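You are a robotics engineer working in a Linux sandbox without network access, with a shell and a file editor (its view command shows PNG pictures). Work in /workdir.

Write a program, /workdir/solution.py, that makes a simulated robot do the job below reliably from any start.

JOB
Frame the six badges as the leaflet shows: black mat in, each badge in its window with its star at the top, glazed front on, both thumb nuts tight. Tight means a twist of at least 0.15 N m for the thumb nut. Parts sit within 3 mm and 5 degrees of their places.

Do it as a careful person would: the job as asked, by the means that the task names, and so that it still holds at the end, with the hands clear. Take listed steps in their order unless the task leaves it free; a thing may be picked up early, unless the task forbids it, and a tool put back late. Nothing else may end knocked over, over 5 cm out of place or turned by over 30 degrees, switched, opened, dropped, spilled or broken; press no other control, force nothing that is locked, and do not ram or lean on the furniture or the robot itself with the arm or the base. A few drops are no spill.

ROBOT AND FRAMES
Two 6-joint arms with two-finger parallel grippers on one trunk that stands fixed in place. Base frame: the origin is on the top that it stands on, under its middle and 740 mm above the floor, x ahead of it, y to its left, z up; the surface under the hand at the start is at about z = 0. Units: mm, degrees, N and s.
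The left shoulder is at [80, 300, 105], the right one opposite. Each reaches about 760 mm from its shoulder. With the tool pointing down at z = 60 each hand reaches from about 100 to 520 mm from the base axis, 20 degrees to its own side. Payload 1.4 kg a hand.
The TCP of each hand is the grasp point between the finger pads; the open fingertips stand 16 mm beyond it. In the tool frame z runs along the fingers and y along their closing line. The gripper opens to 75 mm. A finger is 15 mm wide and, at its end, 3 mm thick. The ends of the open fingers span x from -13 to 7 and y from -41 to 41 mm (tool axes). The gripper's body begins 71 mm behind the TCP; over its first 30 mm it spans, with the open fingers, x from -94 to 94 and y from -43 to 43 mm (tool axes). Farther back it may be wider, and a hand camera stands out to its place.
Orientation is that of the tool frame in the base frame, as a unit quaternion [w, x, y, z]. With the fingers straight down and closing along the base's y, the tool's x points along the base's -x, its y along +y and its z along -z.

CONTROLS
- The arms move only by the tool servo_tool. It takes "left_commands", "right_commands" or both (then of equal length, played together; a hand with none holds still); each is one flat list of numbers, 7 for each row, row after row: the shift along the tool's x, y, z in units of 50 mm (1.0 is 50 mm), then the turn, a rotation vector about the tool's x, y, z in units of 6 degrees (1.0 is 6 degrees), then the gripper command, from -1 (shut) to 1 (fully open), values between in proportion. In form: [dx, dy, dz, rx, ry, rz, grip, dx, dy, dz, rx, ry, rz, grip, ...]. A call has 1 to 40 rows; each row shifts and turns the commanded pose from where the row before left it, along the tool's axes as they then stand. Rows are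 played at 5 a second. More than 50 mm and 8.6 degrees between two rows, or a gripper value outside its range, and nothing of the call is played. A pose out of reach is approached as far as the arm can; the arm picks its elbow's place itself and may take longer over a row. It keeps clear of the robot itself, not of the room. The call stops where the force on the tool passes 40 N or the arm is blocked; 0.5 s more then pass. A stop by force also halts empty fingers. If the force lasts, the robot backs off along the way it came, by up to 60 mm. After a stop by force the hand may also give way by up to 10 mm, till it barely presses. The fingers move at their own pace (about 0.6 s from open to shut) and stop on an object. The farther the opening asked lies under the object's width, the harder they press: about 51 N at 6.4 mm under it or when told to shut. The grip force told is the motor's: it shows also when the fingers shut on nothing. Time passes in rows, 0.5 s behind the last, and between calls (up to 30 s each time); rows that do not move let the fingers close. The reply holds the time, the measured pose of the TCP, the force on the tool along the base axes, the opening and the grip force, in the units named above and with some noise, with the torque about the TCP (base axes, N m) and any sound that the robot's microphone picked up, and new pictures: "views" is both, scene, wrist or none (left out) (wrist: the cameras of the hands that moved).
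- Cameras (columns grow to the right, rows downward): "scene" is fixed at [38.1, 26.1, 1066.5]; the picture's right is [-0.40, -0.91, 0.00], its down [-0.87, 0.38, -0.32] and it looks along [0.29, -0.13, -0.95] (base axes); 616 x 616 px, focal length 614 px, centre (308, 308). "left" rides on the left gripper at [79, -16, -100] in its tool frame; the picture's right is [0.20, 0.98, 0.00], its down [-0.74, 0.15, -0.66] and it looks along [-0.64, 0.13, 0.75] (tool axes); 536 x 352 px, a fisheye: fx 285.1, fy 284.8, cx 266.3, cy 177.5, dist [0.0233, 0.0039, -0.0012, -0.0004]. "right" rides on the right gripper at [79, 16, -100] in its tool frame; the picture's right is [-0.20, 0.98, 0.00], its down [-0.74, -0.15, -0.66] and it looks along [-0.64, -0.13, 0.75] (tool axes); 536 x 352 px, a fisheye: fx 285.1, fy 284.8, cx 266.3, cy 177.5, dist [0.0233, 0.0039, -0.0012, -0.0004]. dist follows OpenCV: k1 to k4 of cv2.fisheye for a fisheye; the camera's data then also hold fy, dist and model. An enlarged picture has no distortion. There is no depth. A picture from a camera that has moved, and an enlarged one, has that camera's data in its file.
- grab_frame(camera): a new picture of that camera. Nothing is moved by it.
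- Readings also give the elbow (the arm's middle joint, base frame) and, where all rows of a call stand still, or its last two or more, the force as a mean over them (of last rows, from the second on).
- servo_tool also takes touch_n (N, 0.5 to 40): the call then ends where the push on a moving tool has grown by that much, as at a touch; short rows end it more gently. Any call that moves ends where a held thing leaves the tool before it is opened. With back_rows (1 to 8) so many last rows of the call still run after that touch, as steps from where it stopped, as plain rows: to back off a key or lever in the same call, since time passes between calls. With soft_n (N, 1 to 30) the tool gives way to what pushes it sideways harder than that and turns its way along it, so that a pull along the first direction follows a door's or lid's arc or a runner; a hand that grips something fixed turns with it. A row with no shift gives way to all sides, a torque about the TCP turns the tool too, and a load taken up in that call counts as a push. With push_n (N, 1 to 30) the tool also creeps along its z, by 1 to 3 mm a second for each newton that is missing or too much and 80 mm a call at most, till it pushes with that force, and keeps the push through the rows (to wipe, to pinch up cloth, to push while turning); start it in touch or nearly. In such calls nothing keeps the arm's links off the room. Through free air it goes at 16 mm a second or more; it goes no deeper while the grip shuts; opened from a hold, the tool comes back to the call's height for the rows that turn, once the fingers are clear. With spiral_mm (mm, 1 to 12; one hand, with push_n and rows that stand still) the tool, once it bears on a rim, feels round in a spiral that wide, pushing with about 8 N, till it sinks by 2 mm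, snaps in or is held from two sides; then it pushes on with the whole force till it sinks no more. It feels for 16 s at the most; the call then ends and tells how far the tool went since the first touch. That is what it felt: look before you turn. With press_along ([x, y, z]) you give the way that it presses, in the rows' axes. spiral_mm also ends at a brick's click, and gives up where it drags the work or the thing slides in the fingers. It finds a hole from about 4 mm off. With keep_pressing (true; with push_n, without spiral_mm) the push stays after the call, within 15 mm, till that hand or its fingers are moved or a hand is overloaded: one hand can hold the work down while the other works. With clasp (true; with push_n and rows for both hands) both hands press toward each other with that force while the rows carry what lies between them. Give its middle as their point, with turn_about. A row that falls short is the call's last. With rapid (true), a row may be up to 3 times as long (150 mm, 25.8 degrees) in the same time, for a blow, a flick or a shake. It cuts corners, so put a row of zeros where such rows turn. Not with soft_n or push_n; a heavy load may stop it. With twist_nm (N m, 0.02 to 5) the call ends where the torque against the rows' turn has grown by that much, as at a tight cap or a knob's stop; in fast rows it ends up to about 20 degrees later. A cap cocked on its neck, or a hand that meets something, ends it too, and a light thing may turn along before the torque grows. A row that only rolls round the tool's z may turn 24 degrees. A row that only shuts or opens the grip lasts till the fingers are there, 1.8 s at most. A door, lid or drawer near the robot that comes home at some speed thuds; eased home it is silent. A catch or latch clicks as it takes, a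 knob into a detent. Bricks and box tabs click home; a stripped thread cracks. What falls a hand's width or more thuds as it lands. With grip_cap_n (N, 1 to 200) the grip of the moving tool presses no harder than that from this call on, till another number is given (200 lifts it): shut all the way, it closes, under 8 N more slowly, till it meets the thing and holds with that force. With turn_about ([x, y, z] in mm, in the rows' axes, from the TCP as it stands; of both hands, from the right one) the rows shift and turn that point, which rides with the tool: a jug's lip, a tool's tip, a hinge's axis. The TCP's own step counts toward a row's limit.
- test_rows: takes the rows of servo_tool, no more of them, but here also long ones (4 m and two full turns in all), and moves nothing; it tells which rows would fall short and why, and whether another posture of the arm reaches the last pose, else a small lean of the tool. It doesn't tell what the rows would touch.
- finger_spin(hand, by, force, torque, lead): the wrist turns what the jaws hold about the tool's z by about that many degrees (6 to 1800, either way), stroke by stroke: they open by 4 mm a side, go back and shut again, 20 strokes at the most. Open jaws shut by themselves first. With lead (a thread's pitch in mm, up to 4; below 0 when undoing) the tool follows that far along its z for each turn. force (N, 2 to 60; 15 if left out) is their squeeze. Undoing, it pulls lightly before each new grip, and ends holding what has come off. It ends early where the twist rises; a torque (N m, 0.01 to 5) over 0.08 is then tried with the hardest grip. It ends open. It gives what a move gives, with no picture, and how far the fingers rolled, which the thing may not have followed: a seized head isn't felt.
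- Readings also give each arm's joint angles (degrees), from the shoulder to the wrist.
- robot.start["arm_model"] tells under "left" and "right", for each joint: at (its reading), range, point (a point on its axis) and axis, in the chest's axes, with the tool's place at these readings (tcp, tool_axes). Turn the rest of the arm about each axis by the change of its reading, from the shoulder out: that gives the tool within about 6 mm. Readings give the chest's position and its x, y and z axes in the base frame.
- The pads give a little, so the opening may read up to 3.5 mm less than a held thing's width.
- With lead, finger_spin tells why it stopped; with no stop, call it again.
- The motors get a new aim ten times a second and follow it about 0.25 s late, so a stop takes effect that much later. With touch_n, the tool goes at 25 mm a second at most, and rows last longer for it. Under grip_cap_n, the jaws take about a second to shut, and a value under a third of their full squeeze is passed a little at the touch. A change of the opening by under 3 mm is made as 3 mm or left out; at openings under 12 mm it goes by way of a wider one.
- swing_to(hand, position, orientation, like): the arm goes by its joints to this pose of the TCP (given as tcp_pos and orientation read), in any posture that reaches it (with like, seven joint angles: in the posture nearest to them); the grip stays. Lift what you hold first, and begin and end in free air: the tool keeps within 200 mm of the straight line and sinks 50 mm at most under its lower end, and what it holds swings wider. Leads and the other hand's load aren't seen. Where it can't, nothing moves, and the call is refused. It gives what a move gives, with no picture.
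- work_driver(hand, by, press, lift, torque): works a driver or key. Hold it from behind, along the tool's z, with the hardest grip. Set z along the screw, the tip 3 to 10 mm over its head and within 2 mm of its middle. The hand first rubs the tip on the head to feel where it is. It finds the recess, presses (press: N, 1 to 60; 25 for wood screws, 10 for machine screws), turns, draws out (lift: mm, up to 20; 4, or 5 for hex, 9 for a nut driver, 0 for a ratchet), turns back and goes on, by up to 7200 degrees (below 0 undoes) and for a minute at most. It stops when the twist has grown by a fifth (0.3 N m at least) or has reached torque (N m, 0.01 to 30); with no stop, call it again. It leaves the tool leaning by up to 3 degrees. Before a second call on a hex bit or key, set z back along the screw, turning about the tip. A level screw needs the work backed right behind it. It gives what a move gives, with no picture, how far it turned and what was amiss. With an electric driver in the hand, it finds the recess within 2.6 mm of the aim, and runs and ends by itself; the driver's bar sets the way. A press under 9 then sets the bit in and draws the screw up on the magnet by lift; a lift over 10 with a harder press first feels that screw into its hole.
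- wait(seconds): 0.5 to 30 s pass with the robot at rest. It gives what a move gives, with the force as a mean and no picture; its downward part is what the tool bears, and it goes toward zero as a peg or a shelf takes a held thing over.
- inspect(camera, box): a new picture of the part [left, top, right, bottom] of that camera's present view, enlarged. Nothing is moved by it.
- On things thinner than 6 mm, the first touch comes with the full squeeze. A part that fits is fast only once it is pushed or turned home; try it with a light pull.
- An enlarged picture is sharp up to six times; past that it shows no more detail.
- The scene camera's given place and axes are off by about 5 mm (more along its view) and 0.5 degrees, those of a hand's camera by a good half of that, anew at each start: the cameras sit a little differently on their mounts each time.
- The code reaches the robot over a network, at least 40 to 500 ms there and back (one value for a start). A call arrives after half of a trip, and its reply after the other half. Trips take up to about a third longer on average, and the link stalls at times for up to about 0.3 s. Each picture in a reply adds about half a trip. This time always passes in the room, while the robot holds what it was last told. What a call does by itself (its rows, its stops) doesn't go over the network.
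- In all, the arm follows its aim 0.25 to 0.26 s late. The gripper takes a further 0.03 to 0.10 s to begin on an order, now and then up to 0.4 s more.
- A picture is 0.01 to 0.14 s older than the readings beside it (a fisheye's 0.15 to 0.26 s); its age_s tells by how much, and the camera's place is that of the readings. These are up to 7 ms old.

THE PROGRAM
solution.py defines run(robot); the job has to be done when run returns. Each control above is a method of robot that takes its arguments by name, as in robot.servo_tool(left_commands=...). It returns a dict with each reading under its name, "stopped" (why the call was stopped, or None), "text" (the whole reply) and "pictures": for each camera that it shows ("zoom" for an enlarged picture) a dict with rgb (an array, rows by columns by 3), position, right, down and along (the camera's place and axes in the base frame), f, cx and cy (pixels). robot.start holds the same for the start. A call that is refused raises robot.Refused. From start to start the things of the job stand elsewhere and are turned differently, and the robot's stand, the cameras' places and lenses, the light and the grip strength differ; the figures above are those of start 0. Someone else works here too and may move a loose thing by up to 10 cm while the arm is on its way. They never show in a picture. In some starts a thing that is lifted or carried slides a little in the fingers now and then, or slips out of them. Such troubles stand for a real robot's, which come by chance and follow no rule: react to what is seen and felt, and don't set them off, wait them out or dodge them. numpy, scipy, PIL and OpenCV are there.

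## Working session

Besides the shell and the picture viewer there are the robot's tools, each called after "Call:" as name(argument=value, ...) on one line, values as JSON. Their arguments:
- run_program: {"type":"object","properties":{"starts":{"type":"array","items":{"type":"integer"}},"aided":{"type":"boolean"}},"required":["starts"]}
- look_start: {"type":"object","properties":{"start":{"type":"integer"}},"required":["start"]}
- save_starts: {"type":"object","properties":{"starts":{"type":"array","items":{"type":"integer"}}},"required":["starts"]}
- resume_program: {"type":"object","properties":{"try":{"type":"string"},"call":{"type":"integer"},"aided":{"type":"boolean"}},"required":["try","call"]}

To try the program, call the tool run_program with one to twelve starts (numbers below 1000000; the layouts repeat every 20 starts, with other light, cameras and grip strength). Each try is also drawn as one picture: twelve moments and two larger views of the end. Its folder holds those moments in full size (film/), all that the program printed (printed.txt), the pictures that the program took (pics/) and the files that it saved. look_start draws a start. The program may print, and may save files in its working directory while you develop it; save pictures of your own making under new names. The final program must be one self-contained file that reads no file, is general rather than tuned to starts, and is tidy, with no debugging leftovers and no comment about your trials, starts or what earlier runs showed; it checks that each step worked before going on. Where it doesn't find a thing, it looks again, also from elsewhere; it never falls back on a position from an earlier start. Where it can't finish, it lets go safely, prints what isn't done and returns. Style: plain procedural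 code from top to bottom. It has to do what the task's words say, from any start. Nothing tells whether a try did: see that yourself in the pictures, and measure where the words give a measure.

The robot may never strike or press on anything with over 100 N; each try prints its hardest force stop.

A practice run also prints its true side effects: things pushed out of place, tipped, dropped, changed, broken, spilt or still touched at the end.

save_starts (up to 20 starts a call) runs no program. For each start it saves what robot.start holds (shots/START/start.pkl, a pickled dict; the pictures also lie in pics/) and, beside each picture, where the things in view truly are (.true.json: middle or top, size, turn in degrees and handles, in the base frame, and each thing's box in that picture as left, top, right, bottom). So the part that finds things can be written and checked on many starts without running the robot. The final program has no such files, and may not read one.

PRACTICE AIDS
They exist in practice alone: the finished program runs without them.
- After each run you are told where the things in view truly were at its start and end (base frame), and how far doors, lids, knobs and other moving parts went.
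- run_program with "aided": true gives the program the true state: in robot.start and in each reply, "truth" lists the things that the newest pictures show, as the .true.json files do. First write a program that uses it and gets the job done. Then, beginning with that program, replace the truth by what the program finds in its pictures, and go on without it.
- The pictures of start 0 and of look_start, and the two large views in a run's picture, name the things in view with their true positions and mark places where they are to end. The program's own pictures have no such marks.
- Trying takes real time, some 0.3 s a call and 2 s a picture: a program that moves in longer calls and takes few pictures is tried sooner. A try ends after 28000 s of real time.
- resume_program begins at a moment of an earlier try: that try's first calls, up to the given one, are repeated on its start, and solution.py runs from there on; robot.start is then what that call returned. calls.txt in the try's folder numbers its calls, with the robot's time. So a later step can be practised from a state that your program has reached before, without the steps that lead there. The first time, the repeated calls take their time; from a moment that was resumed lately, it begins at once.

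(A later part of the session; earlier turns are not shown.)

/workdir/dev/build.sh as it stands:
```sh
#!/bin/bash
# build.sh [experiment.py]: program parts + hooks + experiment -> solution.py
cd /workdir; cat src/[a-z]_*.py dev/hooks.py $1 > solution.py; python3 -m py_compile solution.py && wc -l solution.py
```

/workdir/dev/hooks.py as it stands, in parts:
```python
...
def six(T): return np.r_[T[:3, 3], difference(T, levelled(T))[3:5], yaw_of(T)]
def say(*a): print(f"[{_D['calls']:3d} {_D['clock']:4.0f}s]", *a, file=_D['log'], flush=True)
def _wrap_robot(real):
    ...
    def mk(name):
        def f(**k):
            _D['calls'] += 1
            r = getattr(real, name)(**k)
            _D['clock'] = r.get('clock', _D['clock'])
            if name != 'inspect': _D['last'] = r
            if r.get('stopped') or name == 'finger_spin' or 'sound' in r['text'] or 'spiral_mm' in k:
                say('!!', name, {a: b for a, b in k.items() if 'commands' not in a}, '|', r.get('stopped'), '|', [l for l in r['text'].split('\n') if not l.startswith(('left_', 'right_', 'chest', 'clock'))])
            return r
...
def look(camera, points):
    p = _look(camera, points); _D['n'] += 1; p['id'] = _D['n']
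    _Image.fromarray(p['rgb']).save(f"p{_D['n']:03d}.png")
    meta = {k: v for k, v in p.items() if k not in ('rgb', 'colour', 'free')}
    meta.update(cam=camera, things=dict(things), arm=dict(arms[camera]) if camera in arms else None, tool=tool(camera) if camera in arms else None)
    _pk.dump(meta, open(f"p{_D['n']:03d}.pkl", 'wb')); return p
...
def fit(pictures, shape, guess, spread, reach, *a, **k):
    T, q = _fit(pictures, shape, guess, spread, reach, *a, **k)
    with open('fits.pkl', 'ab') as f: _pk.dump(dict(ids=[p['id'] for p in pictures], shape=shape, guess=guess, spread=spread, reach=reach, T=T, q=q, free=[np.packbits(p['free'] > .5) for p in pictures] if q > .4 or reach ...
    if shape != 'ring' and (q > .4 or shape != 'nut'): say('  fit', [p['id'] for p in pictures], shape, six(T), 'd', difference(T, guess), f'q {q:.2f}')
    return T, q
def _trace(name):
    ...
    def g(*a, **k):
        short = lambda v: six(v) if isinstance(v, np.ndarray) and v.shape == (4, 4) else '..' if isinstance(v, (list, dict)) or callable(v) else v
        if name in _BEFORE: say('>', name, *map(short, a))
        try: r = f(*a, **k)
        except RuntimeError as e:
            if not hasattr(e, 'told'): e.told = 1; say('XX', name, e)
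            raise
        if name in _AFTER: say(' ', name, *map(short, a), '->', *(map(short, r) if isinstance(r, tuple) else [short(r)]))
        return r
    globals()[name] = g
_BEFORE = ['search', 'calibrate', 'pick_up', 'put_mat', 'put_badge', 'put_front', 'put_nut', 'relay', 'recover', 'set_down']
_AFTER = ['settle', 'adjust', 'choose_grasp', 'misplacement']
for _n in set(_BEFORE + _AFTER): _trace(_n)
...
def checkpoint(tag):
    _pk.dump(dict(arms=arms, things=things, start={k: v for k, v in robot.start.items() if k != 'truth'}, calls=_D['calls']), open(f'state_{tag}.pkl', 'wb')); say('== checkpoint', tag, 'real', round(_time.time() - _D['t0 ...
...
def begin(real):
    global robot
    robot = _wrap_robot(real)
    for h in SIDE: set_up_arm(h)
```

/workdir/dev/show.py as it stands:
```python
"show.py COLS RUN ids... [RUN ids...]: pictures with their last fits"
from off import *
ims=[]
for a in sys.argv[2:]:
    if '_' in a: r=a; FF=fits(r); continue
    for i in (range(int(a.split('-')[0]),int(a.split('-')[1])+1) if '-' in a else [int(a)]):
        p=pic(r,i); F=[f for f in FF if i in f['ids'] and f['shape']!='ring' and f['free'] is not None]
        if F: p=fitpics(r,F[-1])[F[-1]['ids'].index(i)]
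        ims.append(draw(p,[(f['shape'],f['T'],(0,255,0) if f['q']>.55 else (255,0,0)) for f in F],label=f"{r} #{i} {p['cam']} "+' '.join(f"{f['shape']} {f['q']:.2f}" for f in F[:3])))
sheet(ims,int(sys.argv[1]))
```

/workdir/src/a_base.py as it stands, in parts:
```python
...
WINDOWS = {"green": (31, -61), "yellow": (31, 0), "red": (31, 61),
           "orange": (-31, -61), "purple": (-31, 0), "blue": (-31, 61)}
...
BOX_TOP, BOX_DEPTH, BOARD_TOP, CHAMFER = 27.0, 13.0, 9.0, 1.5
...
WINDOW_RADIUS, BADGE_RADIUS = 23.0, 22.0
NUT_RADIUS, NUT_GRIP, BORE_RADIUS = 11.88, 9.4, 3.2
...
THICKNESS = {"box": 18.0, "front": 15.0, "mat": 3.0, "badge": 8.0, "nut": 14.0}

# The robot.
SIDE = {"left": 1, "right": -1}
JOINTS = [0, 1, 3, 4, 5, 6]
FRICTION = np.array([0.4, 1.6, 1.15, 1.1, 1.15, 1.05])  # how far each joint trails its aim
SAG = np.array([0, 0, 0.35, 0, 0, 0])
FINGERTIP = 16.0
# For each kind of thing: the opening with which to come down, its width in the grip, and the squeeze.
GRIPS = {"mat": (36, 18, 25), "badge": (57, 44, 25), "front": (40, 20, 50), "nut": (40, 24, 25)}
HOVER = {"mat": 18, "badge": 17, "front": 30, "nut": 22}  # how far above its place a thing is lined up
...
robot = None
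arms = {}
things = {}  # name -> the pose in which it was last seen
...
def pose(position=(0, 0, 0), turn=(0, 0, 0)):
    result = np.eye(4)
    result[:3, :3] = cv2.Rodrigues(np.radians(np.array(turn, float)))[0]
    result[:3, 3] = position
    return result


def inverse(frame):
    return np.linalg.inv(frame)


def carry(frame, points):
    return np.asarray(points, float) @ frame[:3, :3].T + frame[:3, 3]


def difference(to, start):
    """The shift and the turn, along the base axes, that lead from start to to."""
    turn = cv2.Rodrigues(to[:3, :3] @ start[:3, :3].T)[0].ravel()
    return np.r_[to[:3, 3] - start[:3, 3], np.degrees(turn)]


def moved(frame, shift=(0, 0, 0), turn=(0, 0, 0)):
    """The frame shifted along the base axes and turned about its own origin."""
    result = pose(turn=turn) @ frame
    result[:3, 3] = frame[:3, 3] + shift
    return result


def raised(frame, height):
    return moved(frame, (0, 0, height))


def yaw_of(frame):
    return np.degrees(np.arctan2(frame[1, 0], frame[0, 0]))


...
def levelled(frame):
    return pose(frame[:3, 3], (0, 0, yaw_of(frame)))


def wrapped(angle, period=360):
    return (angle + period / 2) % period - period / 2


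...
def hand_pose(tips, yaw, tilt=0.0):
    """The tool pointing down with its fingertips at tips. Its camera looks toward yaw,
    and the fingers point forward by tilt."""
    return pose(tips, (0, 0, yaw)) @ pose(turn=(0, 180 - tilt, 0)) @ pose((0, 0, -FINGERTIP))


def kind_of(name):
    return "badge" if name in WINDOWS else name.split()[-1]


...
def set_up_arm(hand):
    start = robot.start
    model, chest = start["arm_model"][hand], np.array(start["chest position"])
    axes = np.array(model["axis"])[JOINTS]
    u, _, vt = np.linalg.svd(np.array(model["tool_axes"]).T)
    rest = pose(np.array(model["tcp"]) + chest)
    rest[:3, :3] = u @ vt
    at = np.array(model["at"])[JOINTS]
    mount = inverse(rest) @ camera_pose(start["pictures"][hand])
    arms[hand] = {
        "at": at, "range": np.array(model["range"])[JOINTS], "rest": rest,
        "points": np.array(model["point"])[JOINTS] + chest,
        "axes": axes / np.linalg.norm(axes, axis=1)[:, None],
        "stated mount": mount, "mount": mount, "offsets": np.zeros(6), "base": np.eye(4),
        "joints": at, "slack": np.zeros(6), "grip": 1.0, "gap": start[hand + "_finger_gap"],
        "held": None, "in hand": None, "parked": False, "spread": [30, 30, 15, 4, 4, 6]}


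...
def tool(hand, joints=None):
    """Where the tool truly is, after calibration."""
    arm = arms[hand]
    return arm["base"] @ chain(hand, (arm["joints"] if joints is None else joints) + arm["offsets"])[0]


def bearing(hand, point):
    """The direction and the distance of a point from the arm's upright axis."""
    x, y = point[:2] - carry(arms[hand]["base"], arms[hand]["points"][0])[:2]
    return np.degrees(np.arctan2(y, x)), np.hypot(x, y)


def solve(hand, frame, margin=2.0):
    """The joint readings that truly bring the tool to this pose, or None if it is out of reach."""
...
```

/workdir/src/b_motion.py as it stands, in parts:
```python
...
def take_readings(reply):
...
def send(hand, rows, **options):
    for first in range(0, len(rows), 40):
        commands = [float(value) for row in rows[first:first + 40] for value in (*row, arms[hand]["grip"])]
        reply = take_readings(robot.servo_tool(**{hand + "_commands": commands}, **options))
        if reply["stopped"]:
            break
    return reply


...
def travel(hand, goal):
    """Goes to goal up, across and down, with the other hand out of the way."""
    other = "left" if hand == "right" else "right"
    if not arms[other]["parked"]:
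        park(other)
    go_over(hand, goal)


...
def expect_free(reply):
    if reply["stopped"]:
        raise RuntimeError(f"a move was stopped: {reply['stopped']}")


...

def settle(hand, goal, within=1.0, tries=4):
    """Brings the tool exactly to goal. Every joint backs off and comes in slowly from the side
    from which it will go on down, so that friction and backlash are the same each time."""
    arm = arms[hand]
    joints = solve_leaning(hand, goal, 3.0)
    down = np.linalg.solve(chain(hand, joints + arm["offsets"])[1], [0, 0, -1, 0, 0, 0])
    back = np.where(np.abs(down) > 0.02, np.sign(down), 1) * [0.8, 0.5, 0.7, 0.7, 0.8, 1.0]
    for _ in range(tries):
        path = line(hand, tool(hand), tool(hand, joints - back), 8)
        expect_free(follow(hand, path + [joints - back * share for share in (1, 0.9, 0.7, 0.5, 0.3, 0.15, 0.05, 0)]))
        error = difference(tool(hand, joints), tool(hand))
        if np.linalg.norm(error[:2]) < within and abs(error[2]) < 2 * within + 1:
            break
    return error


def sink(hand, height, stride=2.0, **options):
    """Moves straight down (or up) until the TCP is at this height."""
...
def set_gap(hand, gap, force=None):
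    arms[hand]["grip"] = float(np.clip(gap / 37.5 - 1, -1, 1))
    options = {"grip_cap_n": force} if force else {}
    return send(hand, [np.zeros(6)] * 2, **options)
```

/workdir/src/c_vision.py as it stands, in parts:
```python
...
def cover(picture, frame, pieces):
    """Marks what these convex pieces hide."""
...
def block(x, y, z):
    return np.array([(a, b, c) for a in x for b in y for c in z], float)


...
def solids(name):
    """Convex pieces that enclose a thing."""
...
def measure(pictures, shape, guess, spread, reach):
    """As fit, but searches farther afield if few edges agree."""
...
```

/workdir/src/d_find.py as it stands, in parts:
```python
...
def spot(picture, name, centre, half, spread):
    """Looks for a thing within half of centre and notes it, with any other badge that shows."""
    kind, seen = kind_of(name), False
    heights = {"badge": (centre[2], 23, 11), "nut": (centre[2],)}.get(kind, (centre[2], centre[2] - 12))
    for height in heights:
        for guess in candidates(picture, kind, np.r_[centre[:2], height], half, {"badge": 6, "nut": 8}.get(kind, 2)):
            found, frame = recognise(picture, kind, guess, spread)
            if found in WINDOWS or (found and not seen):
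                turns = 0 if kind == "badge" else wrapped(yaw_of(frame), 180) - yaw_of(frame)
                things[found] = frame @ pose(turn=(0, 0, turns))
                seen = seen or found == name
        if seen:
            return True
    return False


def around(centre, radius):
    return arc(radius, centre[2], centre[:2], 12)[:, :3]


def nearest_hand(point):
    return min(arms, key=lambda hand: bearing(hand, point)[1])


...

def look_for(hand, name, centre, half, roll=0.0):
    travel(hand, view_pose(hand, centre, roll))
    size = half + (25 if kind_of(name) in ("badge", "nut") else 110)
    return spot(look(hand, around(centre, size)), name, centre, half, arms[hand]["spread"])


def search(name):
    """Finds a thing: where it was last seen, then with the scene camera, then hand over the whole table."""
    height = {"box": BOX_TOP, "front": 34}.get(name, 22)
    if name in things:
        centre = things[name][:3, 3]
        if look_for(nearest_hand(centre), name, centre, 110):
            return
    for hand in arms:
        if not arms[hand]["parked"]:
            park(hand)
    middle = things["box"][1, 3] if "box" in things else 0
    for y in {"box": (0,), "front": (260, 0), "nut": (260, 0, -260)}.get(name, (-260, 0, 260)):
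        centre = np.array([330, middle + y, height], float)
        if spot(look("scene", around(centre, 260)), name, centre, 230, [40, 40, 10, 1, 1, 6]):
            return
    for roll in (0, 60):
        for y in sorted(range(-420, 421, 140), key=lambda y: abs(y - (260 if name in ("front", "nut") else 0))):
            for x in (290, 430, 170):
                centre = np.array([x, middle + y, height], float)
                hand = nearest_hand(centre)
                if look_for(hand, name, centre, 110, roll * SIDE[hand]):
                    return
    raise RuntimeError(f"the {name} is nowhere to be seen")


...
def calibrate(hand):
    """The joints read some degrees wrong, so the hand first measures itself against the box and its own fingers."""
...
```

```bash
cd /workdir && for s in 0 1 3 12; do echo == $s; grep -E "adjust|\] (left|right) " runs/011_start$s/log.txt | awk 'NR==5||NR==6||NR>=11' | cut -c1-170; done; for s in 0 1 3; do echo == $s; sed -n '/checkpoint cal/,$p' runs/011_start$s/log.txt | cut -c1-190; done
```

```text
== 0
[ 15   39s]   adjust right .. .. -> [0.96 0.95 0.82 0.46 1.29]
[ 15   39s] right [ 0.22  0.05  0.22 -1.05  0.26  2.79] [ 4.17  1.82 -2.5  -0.21 -0.22  0.  ] [ 1.45 -1.75 -3.87 -0.    0.05 -0.09]
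[ 28   79s]   adjust left .. .. -> [0.79 0.91 0.63 1.07 1.2 ]
[ 28   79s] left [-1.26 -0.05 -1.13 -1.89  0.59 -0.66] [-11.43  -5.89  -7.41   0.01  -0.17  -0.  ] [ 3.13 -2.24 -4.44  0.09  0.05 -0.01]
== 1
[ 15   38s]   adjust right .. .. -> [1.9  1.42 1.   1.96 0.67]
[ 15   38s] right [ 1.22 -0.05  1.49 -1.14  1.6   3.29] [ 6.99 -5.14  1.   -0.12 -0.33  0.  ] [-1.18  1.66 -1.31 -0.09 -0.08 -0.14]
[ 29   76s]   adjust left .. .. -> [2.1  1.32 1.88 1.6  1.56]
[ 29   76s] left [-1.93 -0.9   3.37  3.32 -1.77  0.87] [21.7  -6.69 -0.21  0.21 -0.65 -0.  ] [-4.55  0.04  1.98 -0.09 -0.01  0.07]
== 3
[ 16   37s]   adjust right .. .. -> [1.62 1.67 1.5  1.29 1.71]
[ 16   37s] right [-0.15 -0.26  2.43  1.    2.03  0.88] [13.55 -1.06 -0.24 -0.08 -0.26  0.  ] [-3.49  0.37  3.68 -0.15  0.23 -0.04]
[ 29   68s]   adjust left .. .. -> [1.2  1.25 1.5  2.71 1.32]
[ 29   68s] left [-0.69  0.36  0.72 -2.63  0.06  1.86] [-0.56 -4.49  1.62  0.31 -0.47 -0.  ] [ 0.09  3.88  1.37 -0.01  0.   -0.19]
== 12
[ 16   38s]   adjust right .. .. -> [1.14 1.15 1.03 1.32 1.24]
[ 16   38s] right [ 0.18 -0.07  0.34 -1.69  2.42  3.66] [-0.79 -5.27 -2.31 -0.06 -0.31  0.  ] [ 1.28  0.81  1.92 -0.16  0.36  0.06]
[ 29   71s]   adjust left .. .. -> [1.05 0.9  1.5  1.67 1.17]
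[ 29   71s] left [-0.48 -0.09  1.62  0.93  1.05  0.14] [ 15.43 -11.05   1.05   0.18  -0.36  -0.  ] [-3.06  0.37 -1.12  0.51 -0.31 -0.05]
== 0
[ 28   79s] == checkpoint cal real 131
[ 28   79s] > search front
[ 30   86s]   fit [16] front [444.03 272.77  39.59   0.09  -0.3    0.44] d [ 0.03 -1.13  5.59  0.1  -0.3  -1.56] q 1.00
[ 30   86s]   fit [16] front [496.08  63.16  39.03   0.16  -0.05   0.44] d [ 1.08 -0.74  5.03  0.16 -0.05 -1.56] q 0.71
[ 30   86s]   fit [16] front [495.98  63.12  39.4    0.21  -0.13   0.46] d [ 0.98 -0.79  5.4   0.21 -0.13 -1.54] q 0.71
[ 30   86s]   choose_grasp front [348.91  13.9   42.     0.     0.     0.46] -> left [ -75.    0.    7.    0. -180.   90.]
[ 30   86s] > pick_up left front [ -75.    0.    7.    0. -180.   90.]
[ 31   90s]   gap left 40 -> 40.0 0.1
[ 33   96s]   fit [17] front [441.99 271.76  31.34   0.37   0.5    0.22] d [ 8.96  0.99 -8.25  0.38  0.5   2.22] q 0.99
[ 35  103s]   settle left [ 367.06  271.43   51.99    0.68 -179.5    90.22] 2.0 -> [-0.75  0.74 -0.42  0.16  0.07  0.2 ]
[ 36  103s]   fit [18] front [443.05 270.39  30.72   0.63   0.38   0.31] d [ 1.06 -1.37 -0.61  0.27 -0.12  0.09] q 1.00
[ 37  107s]   sink left 52.4->38.2 err [-1.3   0.21  0.71 -0.    0.    0.  ] F [0.3 1.  1.9]
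[ 38  108s]   gap left 0 -> 19.4 51.1
[ 39  110s]   sink left 38.7->52.2 err [-5.08  0.1  -1.55  0.21  1.06  0.08] F [ 0.9 -0.2 -3.9]
[ 39  110s] == checkpoint held real 179
[ 42  120s]   settle left [273.88  14.3   87.45  -0.8  179.8   90.25] 2.0 4 -> [-0.75  0.59 -0.68 -0.07  0.23 -0.17]
[ 43  120s]   fit [19] front [349.75  14.06  80.78   0.05  -0.19   0.55] d [ 0.06  0.51 -0.2  -0.02  0.05 -0.08] q 0.95
[ 43  120s]   fit [19] box [350.96  12.53  27.74  -0.13   0.11  -0.1 ] d [ 2.06 -1.37  0.74 -0.13  0.11 -0.55] q 0.97
[ 44  124s]   settle left [275.91  13.09  80.46   0.67 179.86  89.78] 2.0 4 -> [-0.19 -0.59 -0.36  0.2  -0.24 -0.14]
[ 45  124s]   fit [20] front [351.09  13.36  72.91  -0.33   0.45   0.06] d [-0.07  0.05  0.12  0.01  0.1   0.02] q 0.96
[ 45  124s]   fit [20] box [350.98  12.51  27.44  -0.2    0.33  -0.23] d [ 0.01 -0.02 -0.29 -0.06  0.22 -0.13] q 1.00
[ 45  124s] == checkpoint hover real 208
[ 46  128s]   settle left [276.07  13.24  77.21   1.15 179.98  89.63] 0.5 8 -> [ 0.06  0.36 -0.22 -0.2   0.21  0.35]
[ 47  130s]   sink left 77.4->65.2 err [ 1.48  0.16  3.83  0.24 -1.04  0.19] F [ 1.2 -2.1  2.5]
[ 48  130s]   fit [21] front [352.65  11.87  63.7    1.33  -1.57  -0.49] d [ 0.02 -0.34  0.81  1.08 -0.66 -0.08] q 0.99
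[ 48  130s]   fit [21] box [351.66  12.69  27.81  -0.14   0.29  -0.06] d [ 0.68  0.18  0.36  0.06 -0.04  0.16] q 0.94
[ 48  130s]   misplacement front -> [ 0.81 -0.91 20.9   1.48 -1.85 -0.41]
[ 48  130s] FRONT False
[ 48  130s] == checkpoint front real 224
== 1
[ 29   76s] == checkpoint cal real 124
[ 29   76s] > search front
[ 31   83s]   fit [17] front [388.4  266.62  36.23  -0.11   0.11   0.39] d [ 1.4   1.7   2.23 -0.11  0.11 -1.61] q 0.91
[ 31   83s]   fit [17] front [292.06  56.11  31.73  -0.02   0.07   0.42] d [ 4.06  1.19 -2.27 -0.02  0.07 -1.58] q 0.57
[ 31   83s]   fit [17] front [296.27  31.59  19.07   0.38  -1.59   0.54] d [  8.27 -23.34 -14.93   0.4   -1.59  -1.46] q 0.79
[ 31   83s]   choose_grasp front [293.08   7.92  42.     0.     0.     0.39] -> left [ -75.    0.    7.    0. -180.   90.]
[ 31   83s] > pick_up left front [ -75.    0.    7.    0. -180.   90.]
[ 32   86s]   gap left 40 -> 40.1 0.0
[ 34   91s]   fit [18] front [382.29 265.06  31.79   0.17  -0.22   0.14] d [ 4.89 -5.55 -4.44  0.17 -0.22  2.14] q 1.00
[ 35   96s]   settle left [307.26 264.87  51.5   -0.43 179.78  90.14] 2.0 -> [ 0.43 -1.49  0.57  0.1   0.13 -0.48]
[ 36   96s]   fit [19] front [381.02 266.8   32.94   0.44  -0.17   0.15] d [-1.27  1.74  1.16  0.26  0.05  0.01] q 0.95
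[ 37   99s]   sink left 50.9->39.7 err [-0.33 -0.14  0.11  0.1   0.08  0.16] F [1.3 0.9 1.5]
[ 38  101s]   gap left 0 -> 19.4 54.1
[ 39  103s] !! servo_tool {} | stopped in row 4 (left hand): the held thing left the tool; the commanded pose is now the measured one | ["left joints allow a turn about the tool's z of: [40.
[ 39  103s]   sink left 39.4->53.7 err [ 1.88 -0.41  3.72 -0.16 -0.49 -0.01] F [ 1.2  0.1 -3.9]
[ 39  103s] XX pick_up a move was stopped: stopped in row 4 (left hand): the held thing left the tool; the commanded pose is now the measured one
== 3
[ 29   68s] == checkpoint cal real 120
[ 29   68s] > put_mat
[ 29   68s] > search mat
[ 31   73s]   fit [17] mat [336.89 -85.15  21.6   -0.01   0.29  42.46] d [-2.11 -5.9  -0.4  -0.02  0.29 -3.54] q 0.11
[ 31   73s]   fit [17] mat [322.91 -75.12  29.91   0.52  -2.25  41.81] d [-16.09   4.13   7.91   0.6   -2.23  -4.21] q 0.13
[ 31   73s]   fit [17] mat [342.13 -92.62  13.96  -0.28  -0.23  43.33] d [-5.87 -1.36  3.96 -0.27 -0.24 -2.67] q 0.11
[ 31   73s]   fit [17] mat [324.74 -78.51  26.64   0.3   -2.36  41.83] d [-23.26  12.74  16.64   0.38  -2.35  -4.19] q 0.15
[ 32   73s]   fit [18] mat [323.64 -77.18  29.16  -0.32  -1.09  40.86] d [-6.36 -5.92  7.16 -0.27 -1.1  -5.14] q 0.14
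[ 32   73s]   fit [18] mat [323.94 -77.74  27.43   0.68  -2.38  41.42] d [-6.06 -6.49  5.43  0.77 -2.35 -4.6 ] q 0.15
[ 32   73s]   fit [18] mat [473.89 262.16  17.83  -0.02   0.21  35.  ] d [ 11.89 -14.59  -4.17  -0.02   0.21   1.  ] q 0.14
[ 32   73s]   fit [18] mat [476.29 260.22  14.52  -0.07   0.22  35.16] d [ 14.29 -16.53  -7.48  -0.07   0.22   1.16] q 0.14
[ 32   73s]   fit [18] mat [322.91 -81.73   9.21   0.09  -0.03  46.19] d [ -4.09 -10.47  -0.79   0.09  -0.03   0.19] q 0.08
[ 32   73s]   fit [18] mat [324.17 -78.59  26.7    0.84  -2.37  41.16] d [-2.83 -7.34 16.7   0.94 -2.33 -4.86] q 0.16
[ 32   73s]   fit [18] mat [481.21 257.19   7.39  -0.38  -0.23  35.49] d [ 10.21 -13.55  -2.61  -0.38  -0.23   1.49] q 0.13
[ 32   73s]   fit [18] mat [479.7  257.44  10.23  -0.38  -0.16  35.2 ] d [  8.7  -13.31   0.23  -0.38  -0.16   1.2 ] q 0.15
[ 33   73s]   fit [19] mat [455.82 290.33  20.72  -0.16  -0.51  32.02] d [-6.18 11.58 -1.28 -0.17 -0.5   2.02] q 0.17
[ 33   73s]   fit [19] mat [449.05 294.99  32.07  -0.86  -1.73  31.32] d [-12.95  16.24  10.07  -0.88  -1.72   1.3 ] q 0.16
[ 33   73s]   fit [19] mat [459.1  287.56  16.37  -0.13  -0.86  31.96] d [-11.9   14.81   6.37  -0.15  -0.85   1.96] q 0.16
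[ 33   73s]   fit [19] mat [459.79 287.27  15.46   0.26  -1.09  32.18] d [-11.21  14.52   5.46   0.23  -1.1    2.18] q 0.16
[ 43   98s]   fit [24] mat [503.08 -74.06  21.44   1.38  -0.79 -89.58] d [ 4.08 -0.81 -0.56  1.37 -0.79  0.41] q 0.46
[ 43   98s]   fit [24] mat [503.03 -73.9   21.49   1.62  -0.78 -89.46] d [ 4.03 -0.65 -0.51  1.62 -0.78  0.53] q 0.47
[ 43   98s]   fit [24] mat [504.47 -77.67  15.59  -0.34   0.85 -90.28] d [-3.53  1.58  5.59 -0.34  0.84 -0.29] q 0.40
[ 43   98s]   fit [24] mat [503.1  -73.96  21.36   1.67  -0.8  -89.43] d [-4.9   5.29 11.36  1.67 -0.81  0.55] q 0.47
[ 54  122s]   fit [29] mat [ 397.37 -109.71   13.88   -0.59   -1.03   -0.25] d [-0.63 -1.46  3.88 -0.6  -1.02  1.75] q 0.51
[ 54  122s]   fit [29] mat [ 397.36 -109.66   13.87   -0.66   -1.29   -0.3 ] d [-0.64 -1.41  3.87 -0.68 -1.28  1.69] q 0.53
[ 56  126s]   fit [30] mat [ 462.14 -111.84   16.62   -0.55    1.04   -0.48] d [ 2.14  2.42 -5.38 -0.54  1.04  1.52] q 0.95
[ 56  126s]   choose_grasp mat [350.81 156.75  17.     0.     0.    -0.3 ] -> right [ -0.   -62.67   9.91   0.   179.75 -90.  ]
[ 56  126s] > pick_up right mat [ -0.   -62.67   9.91   0.   179.75 -90.  ]
[ 57  129s]   gap right 36 -> 36.0 0.0
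[ 59  133s]   fit [31] mat [ 461.15 -110.65   15.94   -0.28    0.66   -0.22] d [-1.99  3.19 -0.68 -0.27  0.67  1.78] q 0.88
[ 60  137s]   settle right [ 461.03 -173.27   36.16   -0.86 -179.11  -90.29] 2.0 -> [ 0.91  0.38 -0.49 -0.24  0.11  0.04]
[ 61  137s]   fit [32] mat [ 459.28 -109.42   15.73   -0.56    0.54   -0.08] d [-1.88  1.23 -0.21 -0.28 -0.12  0.15] q 0.86
[ 65  147s]   settle right [ 459.29 -171.99   36.26   -0.36 -179.26  -90.13] 0.8 -> [ 1.55 -0.25 -0.74 -0.01 -0.3  -0.01]
[ 66  149s]   sink right 37.0->26.3 err [ 1.81  0.97  1.67 -0.   -0.17 -0.01] F [-0.8 -0.4  1.8]
[ 67  151s]   gap right 0 -> 15.2 22.2
[ 68  153s] !! servo_tool {} | stopped in row 4 (right hand): the held thing left the tool; the commanded pose is now the measured one | ["right joints allow a turn about the tool's z of: [1
[ 68  153s]   sink right 27.1->40.3 err [ 1.58  0.3   0.67  0.   -0.16 -0.01] F [ 0.7 -1.  -1.6]
[ 68  153s] XX pick_up a move was stopped: stopped in row 4 (right hand): the held thing left the tool; the commanded pose is now the measured one
```

```bash
cd /workdir/dev && python3 show.py 3 011_0 18 20 21 011_1 19 011_3 17 32
```

```text
(no output)
```

View /workdir/tmp/a.png

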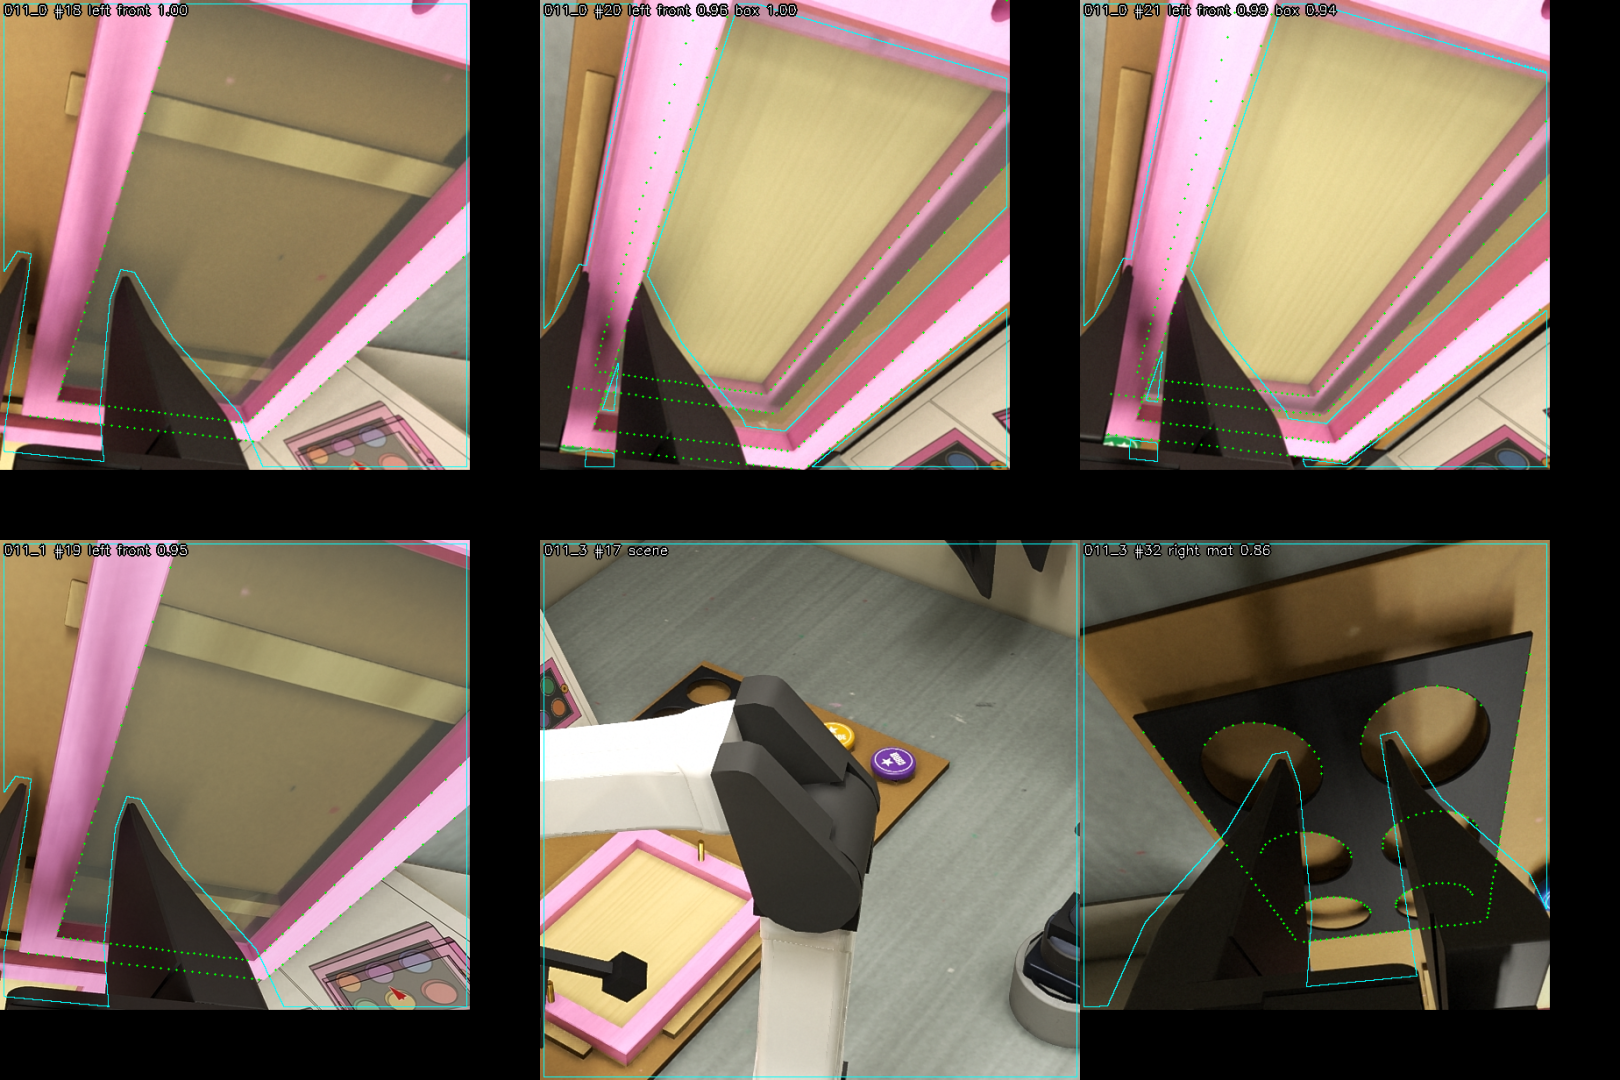

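```bash
cd /workdir && cat > src/e_handle.py <<'E'
# ---------------------------------------------------------------- choosing a grasp

def grasps(kind):
    """Tool poses in a thing's frame, each with a cost."""
    if kind == "mat":
        return [(tilt + abs(y) / 10, hand_pose((0, y, -6), yaw, tilt))
                for y in (0, -61, 61) for yaw in (90, -90) for tilt in range(0, 25, 2)]
    if kind == "front":
        return [(tilt + (x > 0) * 20, hand_pose((x, 0, -9), yaw, tilt))
                for x in (-75, 75) for yaw in (90, -90) for tilt in range(0, 21, 4)]
    if kind == "nut":
        return [(0, hand_pose((0, 0, -9), yaw)) for yaw in range(-180, 180, 15)]
    return [(tilt, hand_pose((0, 0, -5.7 + 0.08 * tilt), yaw, tilt))
            for yaw in range(-180, 180, 15) for tilt in range(0, 15, 2)]


def finger_room(frame, gap, name):
    """How far the fingers, opened to gap, stay from the other things, and the gripper from the trunk."""
    sides = [(7, 3, 16), (-7, 3, 16), (7, 5, 6), (-4, 5, 6), (-14.5, 5, 6), (7, 9, -9), (-26, 9, -9)]
    points = carry(frame, [(x, side * (gap / 2 + y), z) for x, y, z in sides for side in (-1, 1)])
    body = carry(frame, block((-94, 0, 110), (-45, 45), [-90]))
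    room = np.hypot(body[:, 0], body[:, 1]).min() - TRUNK_RADIUS
    for other, place in things.items():
        if other in (name, "mat"):
            continue
        x, y, _ = np.abs(carry(inverse(place), points)).T
        if other in ("box", "front"):
            aside = np.abs(np.maximum(x - 75, y - 105)) - 10
        else:
            aside = np.hypot(x, y) - (BADGE_RADIUS if other in WINDOWS else NUT_RADIUS)
        room = min(room, np.maximum(aside, 2 * (points[:, 2] - place[2, 3])).min())
    return room


def roll_of(hand, frame):
    """How far the tool in this pose is rolled from looking away from its arm's axis."""
    return wrapped(yaw_of(frame) + 180 - bearing(hand, frame[:3, 3])[0])


def turned_for(hand, place, grasp, roll=0.0):
    """The place, turned about its upright axis so that the hand in this grasp has that roll."""
    return moved(place, turn=(0, 0, roll - roll_of(hand, place @ grasp)))


def choose_grasp(name, goal, any_turn):
    """The hand and the grasp that serve best both where the thing lies and at goal, or None."""
    kind = kind_of(name)
    opening, width, _ = GRIPS[kind]
    options = []
    for cost, grasp in grasps(kind):
        start = things[name] @ grasp
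        cost += 3 * max(0, 3 - finger_room(start, opening, name))
        for hand in arms:
            end = (turned_for(hand, goal, grasp) if any_turn else goal) @ grasp
            roll = max(abs(roll_of(hand, frame)) for frame in (start, end))
            if roll < 113 and max(bearing(hand, frame[:3, 3])[1] for frame in (start, end)) < 570:
                crowding = 3 * max(0, 3 - finger_room(end, width + 4, name))
                options.append((cost + crowding + roll / 40, hand, grasp, (start, end)))
    for _, hand, grasp, ends in sorted(options, key=lambda option: option[0]):
        if all(solve(hand, raised(end, height), 4.0) is not None for end in ends for height in (HOVER[kind], 0)):
            return hand, grasp
    return None


# ---------------------------------------------------------------- picking up and setting down

def look_over(hand, name, frame, margin=8):
    """A picture of a thing in this pose."""
    return look(hand, carry(frame, np.vstack(solids(name)) * (1 + margin / SIZES[kind_of(name)])))


def track(name, picture, tilt=0.7):
    """Measures a thing anew near the pose in which it was last seen. Its tilt is good to about tilt."""
    frame, share = measure([picture], kind_of(name), things[name], (4, 4, 3, tilt, tilt, 2), 5)
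    if share > 0.65:
        things[name] = frame
    elif not spot(picture, name, things[name][:3, 3], 25, (20, 20, 6, tilt, tilt, 6)):
        raise RuntimeError(f"the {name} is not where it was")


def check_hold(hand, picture):
    """Measures how the held thing sits in the fingers, and marks what it hides."""
    arm = arms[hand]
    name = arm["held"]
    if not holds(hand):
        raise RuntimeError(f"the {name} is no longer in the hand")
    frame, share = measure([picture], kind_of(name), tool(hand) @ arm["in hand"], (4, 4, 3, 4, 4, 4), 4)
    if share < 0.6:
        raise RuntimeError(f"the {name} has shifted in the hand")
    arm["in hand"], things[name] = inverse(tool(hand)) @ frame, frame
    cover(picture, frame, solids(name))


def holds(hand):
    arm = arms[hand]
    return arm["held"] is not None and abs(arm["gap"] - GRIPS[kind_of(arm["held"])][1]) < 5


def pick_up(hand, name, grasp):
    """Takes the thing. Gives False, with the hand empty, if it is not where it was seen."""
    arm, kind = arms[hand], kind_of(name)
    opening, _, squeeze = GRIPS[kind]
    planned = things[name]
    set_gap(hand, opening)
    travel(hand, raised(planned @ grasp, 45))
    if not spot(look_over(hand, name, planned, 25), name, planned[:3, 3], 25, arm["spread"]):
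        search(name)
        return False
    if np.abs(difference(things[name], planned)[3:]).max() > 8:
        return False
    above = 5 - carry(grasp, (0, 0, FINGERTIP))[2]
    for _ in range(3):
        settle(hand, raised(things[name] @ grasp, above), 1.0, 2)
        track(name, look_over(hand, name, things[name]))
        goal = things[name] @ grasp
        error = difference(goal, tool(hand))
        if np.linalg.norm(error[:2]) > 12 or np.abs(error[3:]).max() > 8:
            return False
        if np.linalg.norm(error[:2]) < (1.2 if kind == "nut" else 2.0):
            break
    expect_free(sink(hand, goal[2, 3]))
    set_gap(hand, 0, squeeze)
    arm["held"], arm["taken from"], arm["in hand"] = name, things[name], inverse(tool(hand)) @ things[name]
    arm["in hand"][1, 3] = inverse(grasp)[1, 3]
    if not holds(hand):
        raise RuntimeError(f"the fingers missed the {name}")
    expect_free(sink(hand, goal[2, 3] + 14, 3))
    return True


def carry_over(hand, goal, height, within=2.0):
    """Brings the held thing to height above goal."""
    arm = arms[hand]
    target = raised(goal, height) @ inverse(arm["in hand"])
    if np.linalg.norm(difference(target, tool(hand))[:2]) > 15:
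        travel(hand, raised(target, 8))
    return settle(hand, target, within, 3 if within > 1 else 6, SIZES[kind_of(arm["held"])])


def lower(hand, goal):
    """Takes the held thing straight down to goal's height, and on until it rests."""
    expect_free(sink(hand, (goal @ inverse(arms[hand]["in hand"]))[2, 3] + 1))
    for _ in range(6):
        height = tool(hand)[2, 3]
        expect_free(sink(hand, height - 2.5, 1.0))
        if height - tool(hand)[2, 3] < 1.2:
            return


def let_go(hand):
    """Opens a little and draws the fingers straight up."""
    arm = arms[hand]
    things[arm["held"]] = tool(hand) @ arm["in hand"]
    set_gap(hand, max(arm["gap"], GRIPS[kind_of(arm["held"])][1]) + 5)
    arm["held"] = None
    sink(hand, tool(hand)[2, 3] + 22, 4)


def set_down(hand, place):
    carry_over(hand, place, 12)
    lower(hand, place)
    let_go(hand)


def relay(name):
    """Lays a thing on the table before the board, where either hand can take it."""
    kind = kind_of(name)
    for y in (0, 50, -50, 100, -100) if kind in ("badge", "nut") else ():
        place = pose((things["box"][0, 3] - 130 - SIZES[kind], y, THICKNESS[kind]))
        others = [frame for other, frame in things.items() if other != name]
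        choice = choose_grasp(name, place, True)
        if choice and all(np.linalg.norm(difference(frame, place)[:2]) > 75 for frame in others):
            hand, grasp = choice
            if pick_up(hand, name, grasp):
                set_down(hand, turned_for(hand, place, grasp))
            return
    del things[name]
    raise RuntimeError(f"no hand reaches the {name}")


def fetch(name, goal):
    """Takes the thing in a hand that can bring it to goal, and gives that hand."""
    if name not in things:
        search(name)
    for _ in range(6):
        choice = choose_grasp(name, goal, name == "nut")
        if choice is None:
            relay(name)
        elif pick_up(choice[0], name, choice[1]):
            return choice[0]
    raise RuntimeError(f"the {name} could not be picked up")


def free_hands():
    """After a mishap: puts back what a hand still holds, and notes where a lost thing fell."""
    take_readings(robot.wait(seconds=1.0))
    for hand, arm in arms.items():
        name = arm["held"]
        if name and holds(hand):
            set_down(hand, arm["taken from"])
        elif name:
            lost = levelled(tool(hand) @ arm["in hand"])
            things[name], arm["held"] = raised(lost, arm["taken from"][2, 3] - lost[2, 3]), None
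            set_gap(hand, arm["gap"] + 6)


E
cat > src/f_steps.py <<'E'
# ---------------------------------------------------------------- the leaflet's steps

def place_of(name):
    """Where a part belongs."""
    x, y = WINDOWS.get(name, (0, 0))
    bed = 0 if name == "front" else -BOX_DEPTH
    return things["box"] @ pose((x, y, bed + THICKNESS[kind_of(name)]))


def misplacement(name):
    """How far a part is from its place, along that place's axes."""
    return difference(inverse(place_of(name)) @ things[name], np.eye(4))


def put_mat():
    hand = fetch("mat", place_of("mat"))
    for height in (HOVER["mat"] + 8, HOVER["mat"]):
        carry_over(hand, place_of("mat"), height)
        picture = look_over(hand, "box", things["box"])
        check_hold(hand, picture)
        track("box", picture)
    carry_over(hand, place_of("mat"), HOVER["mat"] - 2, 0.8)
    expect_free(sink(hand, (place_of("mat") @ inverse(arms[hand]["in hand"]))[2, 3] + 2))
    let_go(hand)
    travel(hand, raised(tool(hand), 40))
    picture = look_over(hand, "box", things["box"])
    track("box", picture)
    cover(picture, things["box"], solids("box"))
    things["mat"] = place_of("mat")
    track("mat", picture, 4)
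    error = misplacement("mat")
    return abs(error[2]) < 2.5 and np.abs(error[3:5]).max() < 1.5


def track_window(name, picture):
    """Measures the badge's window anew, and moves the box's pose along with it."""
    guess = raised(place_of(name), THICKNESS["mat"] - THICKNESS["badge"])
    frame, share = measure([picture], "window", guess, (4, 4, 2, 0.3, 0.3, 0.01), 5)
    if share < 0.6:
        raise RuntimeError(f"the window for the {name} badge does not show")
    things["box"] = moved(things["box"], difference(frame, guess)[:3])


def badge_is_in(name):
    error = misplacement(name)
    return np.linalg.norm(error[:2]) < 3 and abs(error[2]) < 2.5 and np.linalg.norm(error[3:5]) < 2.3 and abs(error[5]) < 3


def put_badge(name):
    hand = fetch(name, place_of(name))
    carry_over(hand, place_of(name), HOVER["badge"])
    picture = look_over(hand, name, raised(place_of(name), 8), 14)
    check_hold(hand, picture)
    track_window(name, picture)
    carry_over(hand, place_of(name), 8, 0.7)
    expect_free(sink(hand, (place_of(name) @ inverse(arms[hand]["in hand"]))[2, 3] - 1))
    let_go(hand)
    things[name] = place_of(name)
    track(name, look_over(hand, name, things[name]), 5)
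    return badge_is_in(name)


def persist(step, *arguments):
    """Tries a step until it has worked, clearing up after each mishap."""
    for _ in range(8):
        try:
            free_hands()
            if step(*arguments):
                return True
        except RuntimeError as trouble:
            print(f"Trouble: {trouble}.")
    return False


E
python3 - <<'E'
def sub(f,a,b):
    s=open(f).read(); assert a in s,(f,a); open(f,'w').write(s.replace(a,b))
sub('src/a_base.py','''
# The robot.
''','''SIZES = {"box": 115, "front": 115, "mat": 94, "badge": 22, "nut": 12}  # from the middle to the end

# The robot.
''')
sub('src/a_base.py','FINGERTIP = 16.0','FINGERTIP, TRUNK_RADIUS = 16.0, 80.0')
sub('src/a_base.py','"held": None, "in hand": None, "parked": False,','"held": None, "in hand": None, "taken from": None, "parked": False,\n       ')
sub('src/b_motion.py','''        if reply["stopped"]:
            break''','''        if reply["stopped"]:
            arms[hand]["slack"] = SAG / FRICTION
            break''')
sub('src/b_motion.py','def settle(hand, goal, within=1.0, tries=4):','def settle(hand, goal, within, tries, lever=0):')
sub('src/b_motion.py','''        if np.linalg.norm(error[:2]) < within and abs''','''        if np.hypot(np.linalg.norm(error[:2]), lever * np.radians(error[5])) < within and abs''')
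sub('src/d_find.py','''                turns = 0 if kind == "badge" else wrapped(yaw_of(frame), 180) - yaw_of(frame)
                things[found] = frame @ pose(turn=(0, 0, turns))''','''                turn = 0 if kind == "badge" else wrapped(yaw_of(frame), 180) - yaw_of(frame)
                things[found] = frame @ pose(turn=(0, 0, turn))''')
s=open('src/d_find.py').read()
a=s.index('    middle = things["box"][1, 3]'); b=s.index('    raise RuntimeError(f"the {name} is nowhere')
s=s[:a]+'''    middle = things["box"][:2, 3] if "box" in things else (330, 0)
    likely = {"box": 0, "front": 260, "nut": 260}.get(name, -260)
    for y in sorted((-260, 0, 260), key=lambda y: abs(y - likely)):
        centre = np.array([middle[0], middle[1] + y, height], float)
        if spot(look("scene", around(centre, 260)), name, centre, 230, [40, 40, 10, 1, 1, 6]):
            return
    grid = [(x, y) for y in range(-390, 391, 130) for x in (-30, 100, -160)]
    for roll in (0, 60):
        for x, y in sorted(grid, key=lambda place: abs(place[1] - likely)):
            centre = np.array([max(170, middle[0] + x), middle[1] + y, height], float)
            hand = nearest_hand(centre)
            if look_for(hand, name, centre, 110, roll * SIDE[hand]):
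                return
'''+s[b:]
s=s.replace('''def look_for(hand, name, centre, half, roll=0.0):
''','''def look_for(hand, name, centre, half, roll=0.0):
    if arms[hand]["gap"] < 70:
        set_gap(hand, 75)
''')
open('src/d_find.py','w').write(s)
sub('dev/hooks.py',"'recover', 'set_down']","'set_down', 'lower']")
sub('dev/hooks.py',"""if not l.startswith(('left_', 'right_', 'chest', 'clock'))])""","""if not l.startswith(('left', 'right', 'chest', 'clock'))], 'gaps', r.get('left_finger_gap'), r.get('right_finger_gap'))""")
sub('dev/hooks.py',"if shape != 'ring' and (q > .4 or shape != 'nut'):","if shape != 'ring' and (q > .4 or reach < 12 and shape != 'nut') and not (shape == 'badge' and reach < 1):")
sub('dev/hooks.py',"'choose_grasp', 'misplacement']","'choose_grasp', 'misplacement', 'spot']")
sub('dev/hooks.py',"""if name in _AFTER: say(' ', name, *map(short, a), '->', *(map(short, r) if isinstance(r, tuple) else [short(r)]))""",
"""if name == 'spot': say('  spot', a[0]['id'], a[1], r, six(things[a[1]]) if r else '')
        elif name in _AFTER: say(' ', name, *map(short, a), '->', *(map(short, r) if isinstance(r, tuple) else [short(r)]))""")
E
cat > dev/x2.py <<'E'
def run(real):
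    begin(real)
    search('box'); things['box']=pose(np.r_[things['box'][:2,3],BOX_TOP],(0,0,yaw_of(things['box'])))
    for h in('left','right'):
        calibrate(h); a=arms[h]; say(h,a['offsets'],six(a['base']),difference(a['mount'],a['stated mount']))
    checkpoint('cal')
    try:
        say('MAT',persist(put_mat)); checkpoint('mat')
        for n in WINDOWS:
            say('BADGE',n,persist(put_badge,n)); checkpoint(n)
    except Exception: print(_tb.format_exc()[-600:])
E
dev/build.sh dev/x2.py
```

```text
1169 solution.py
```

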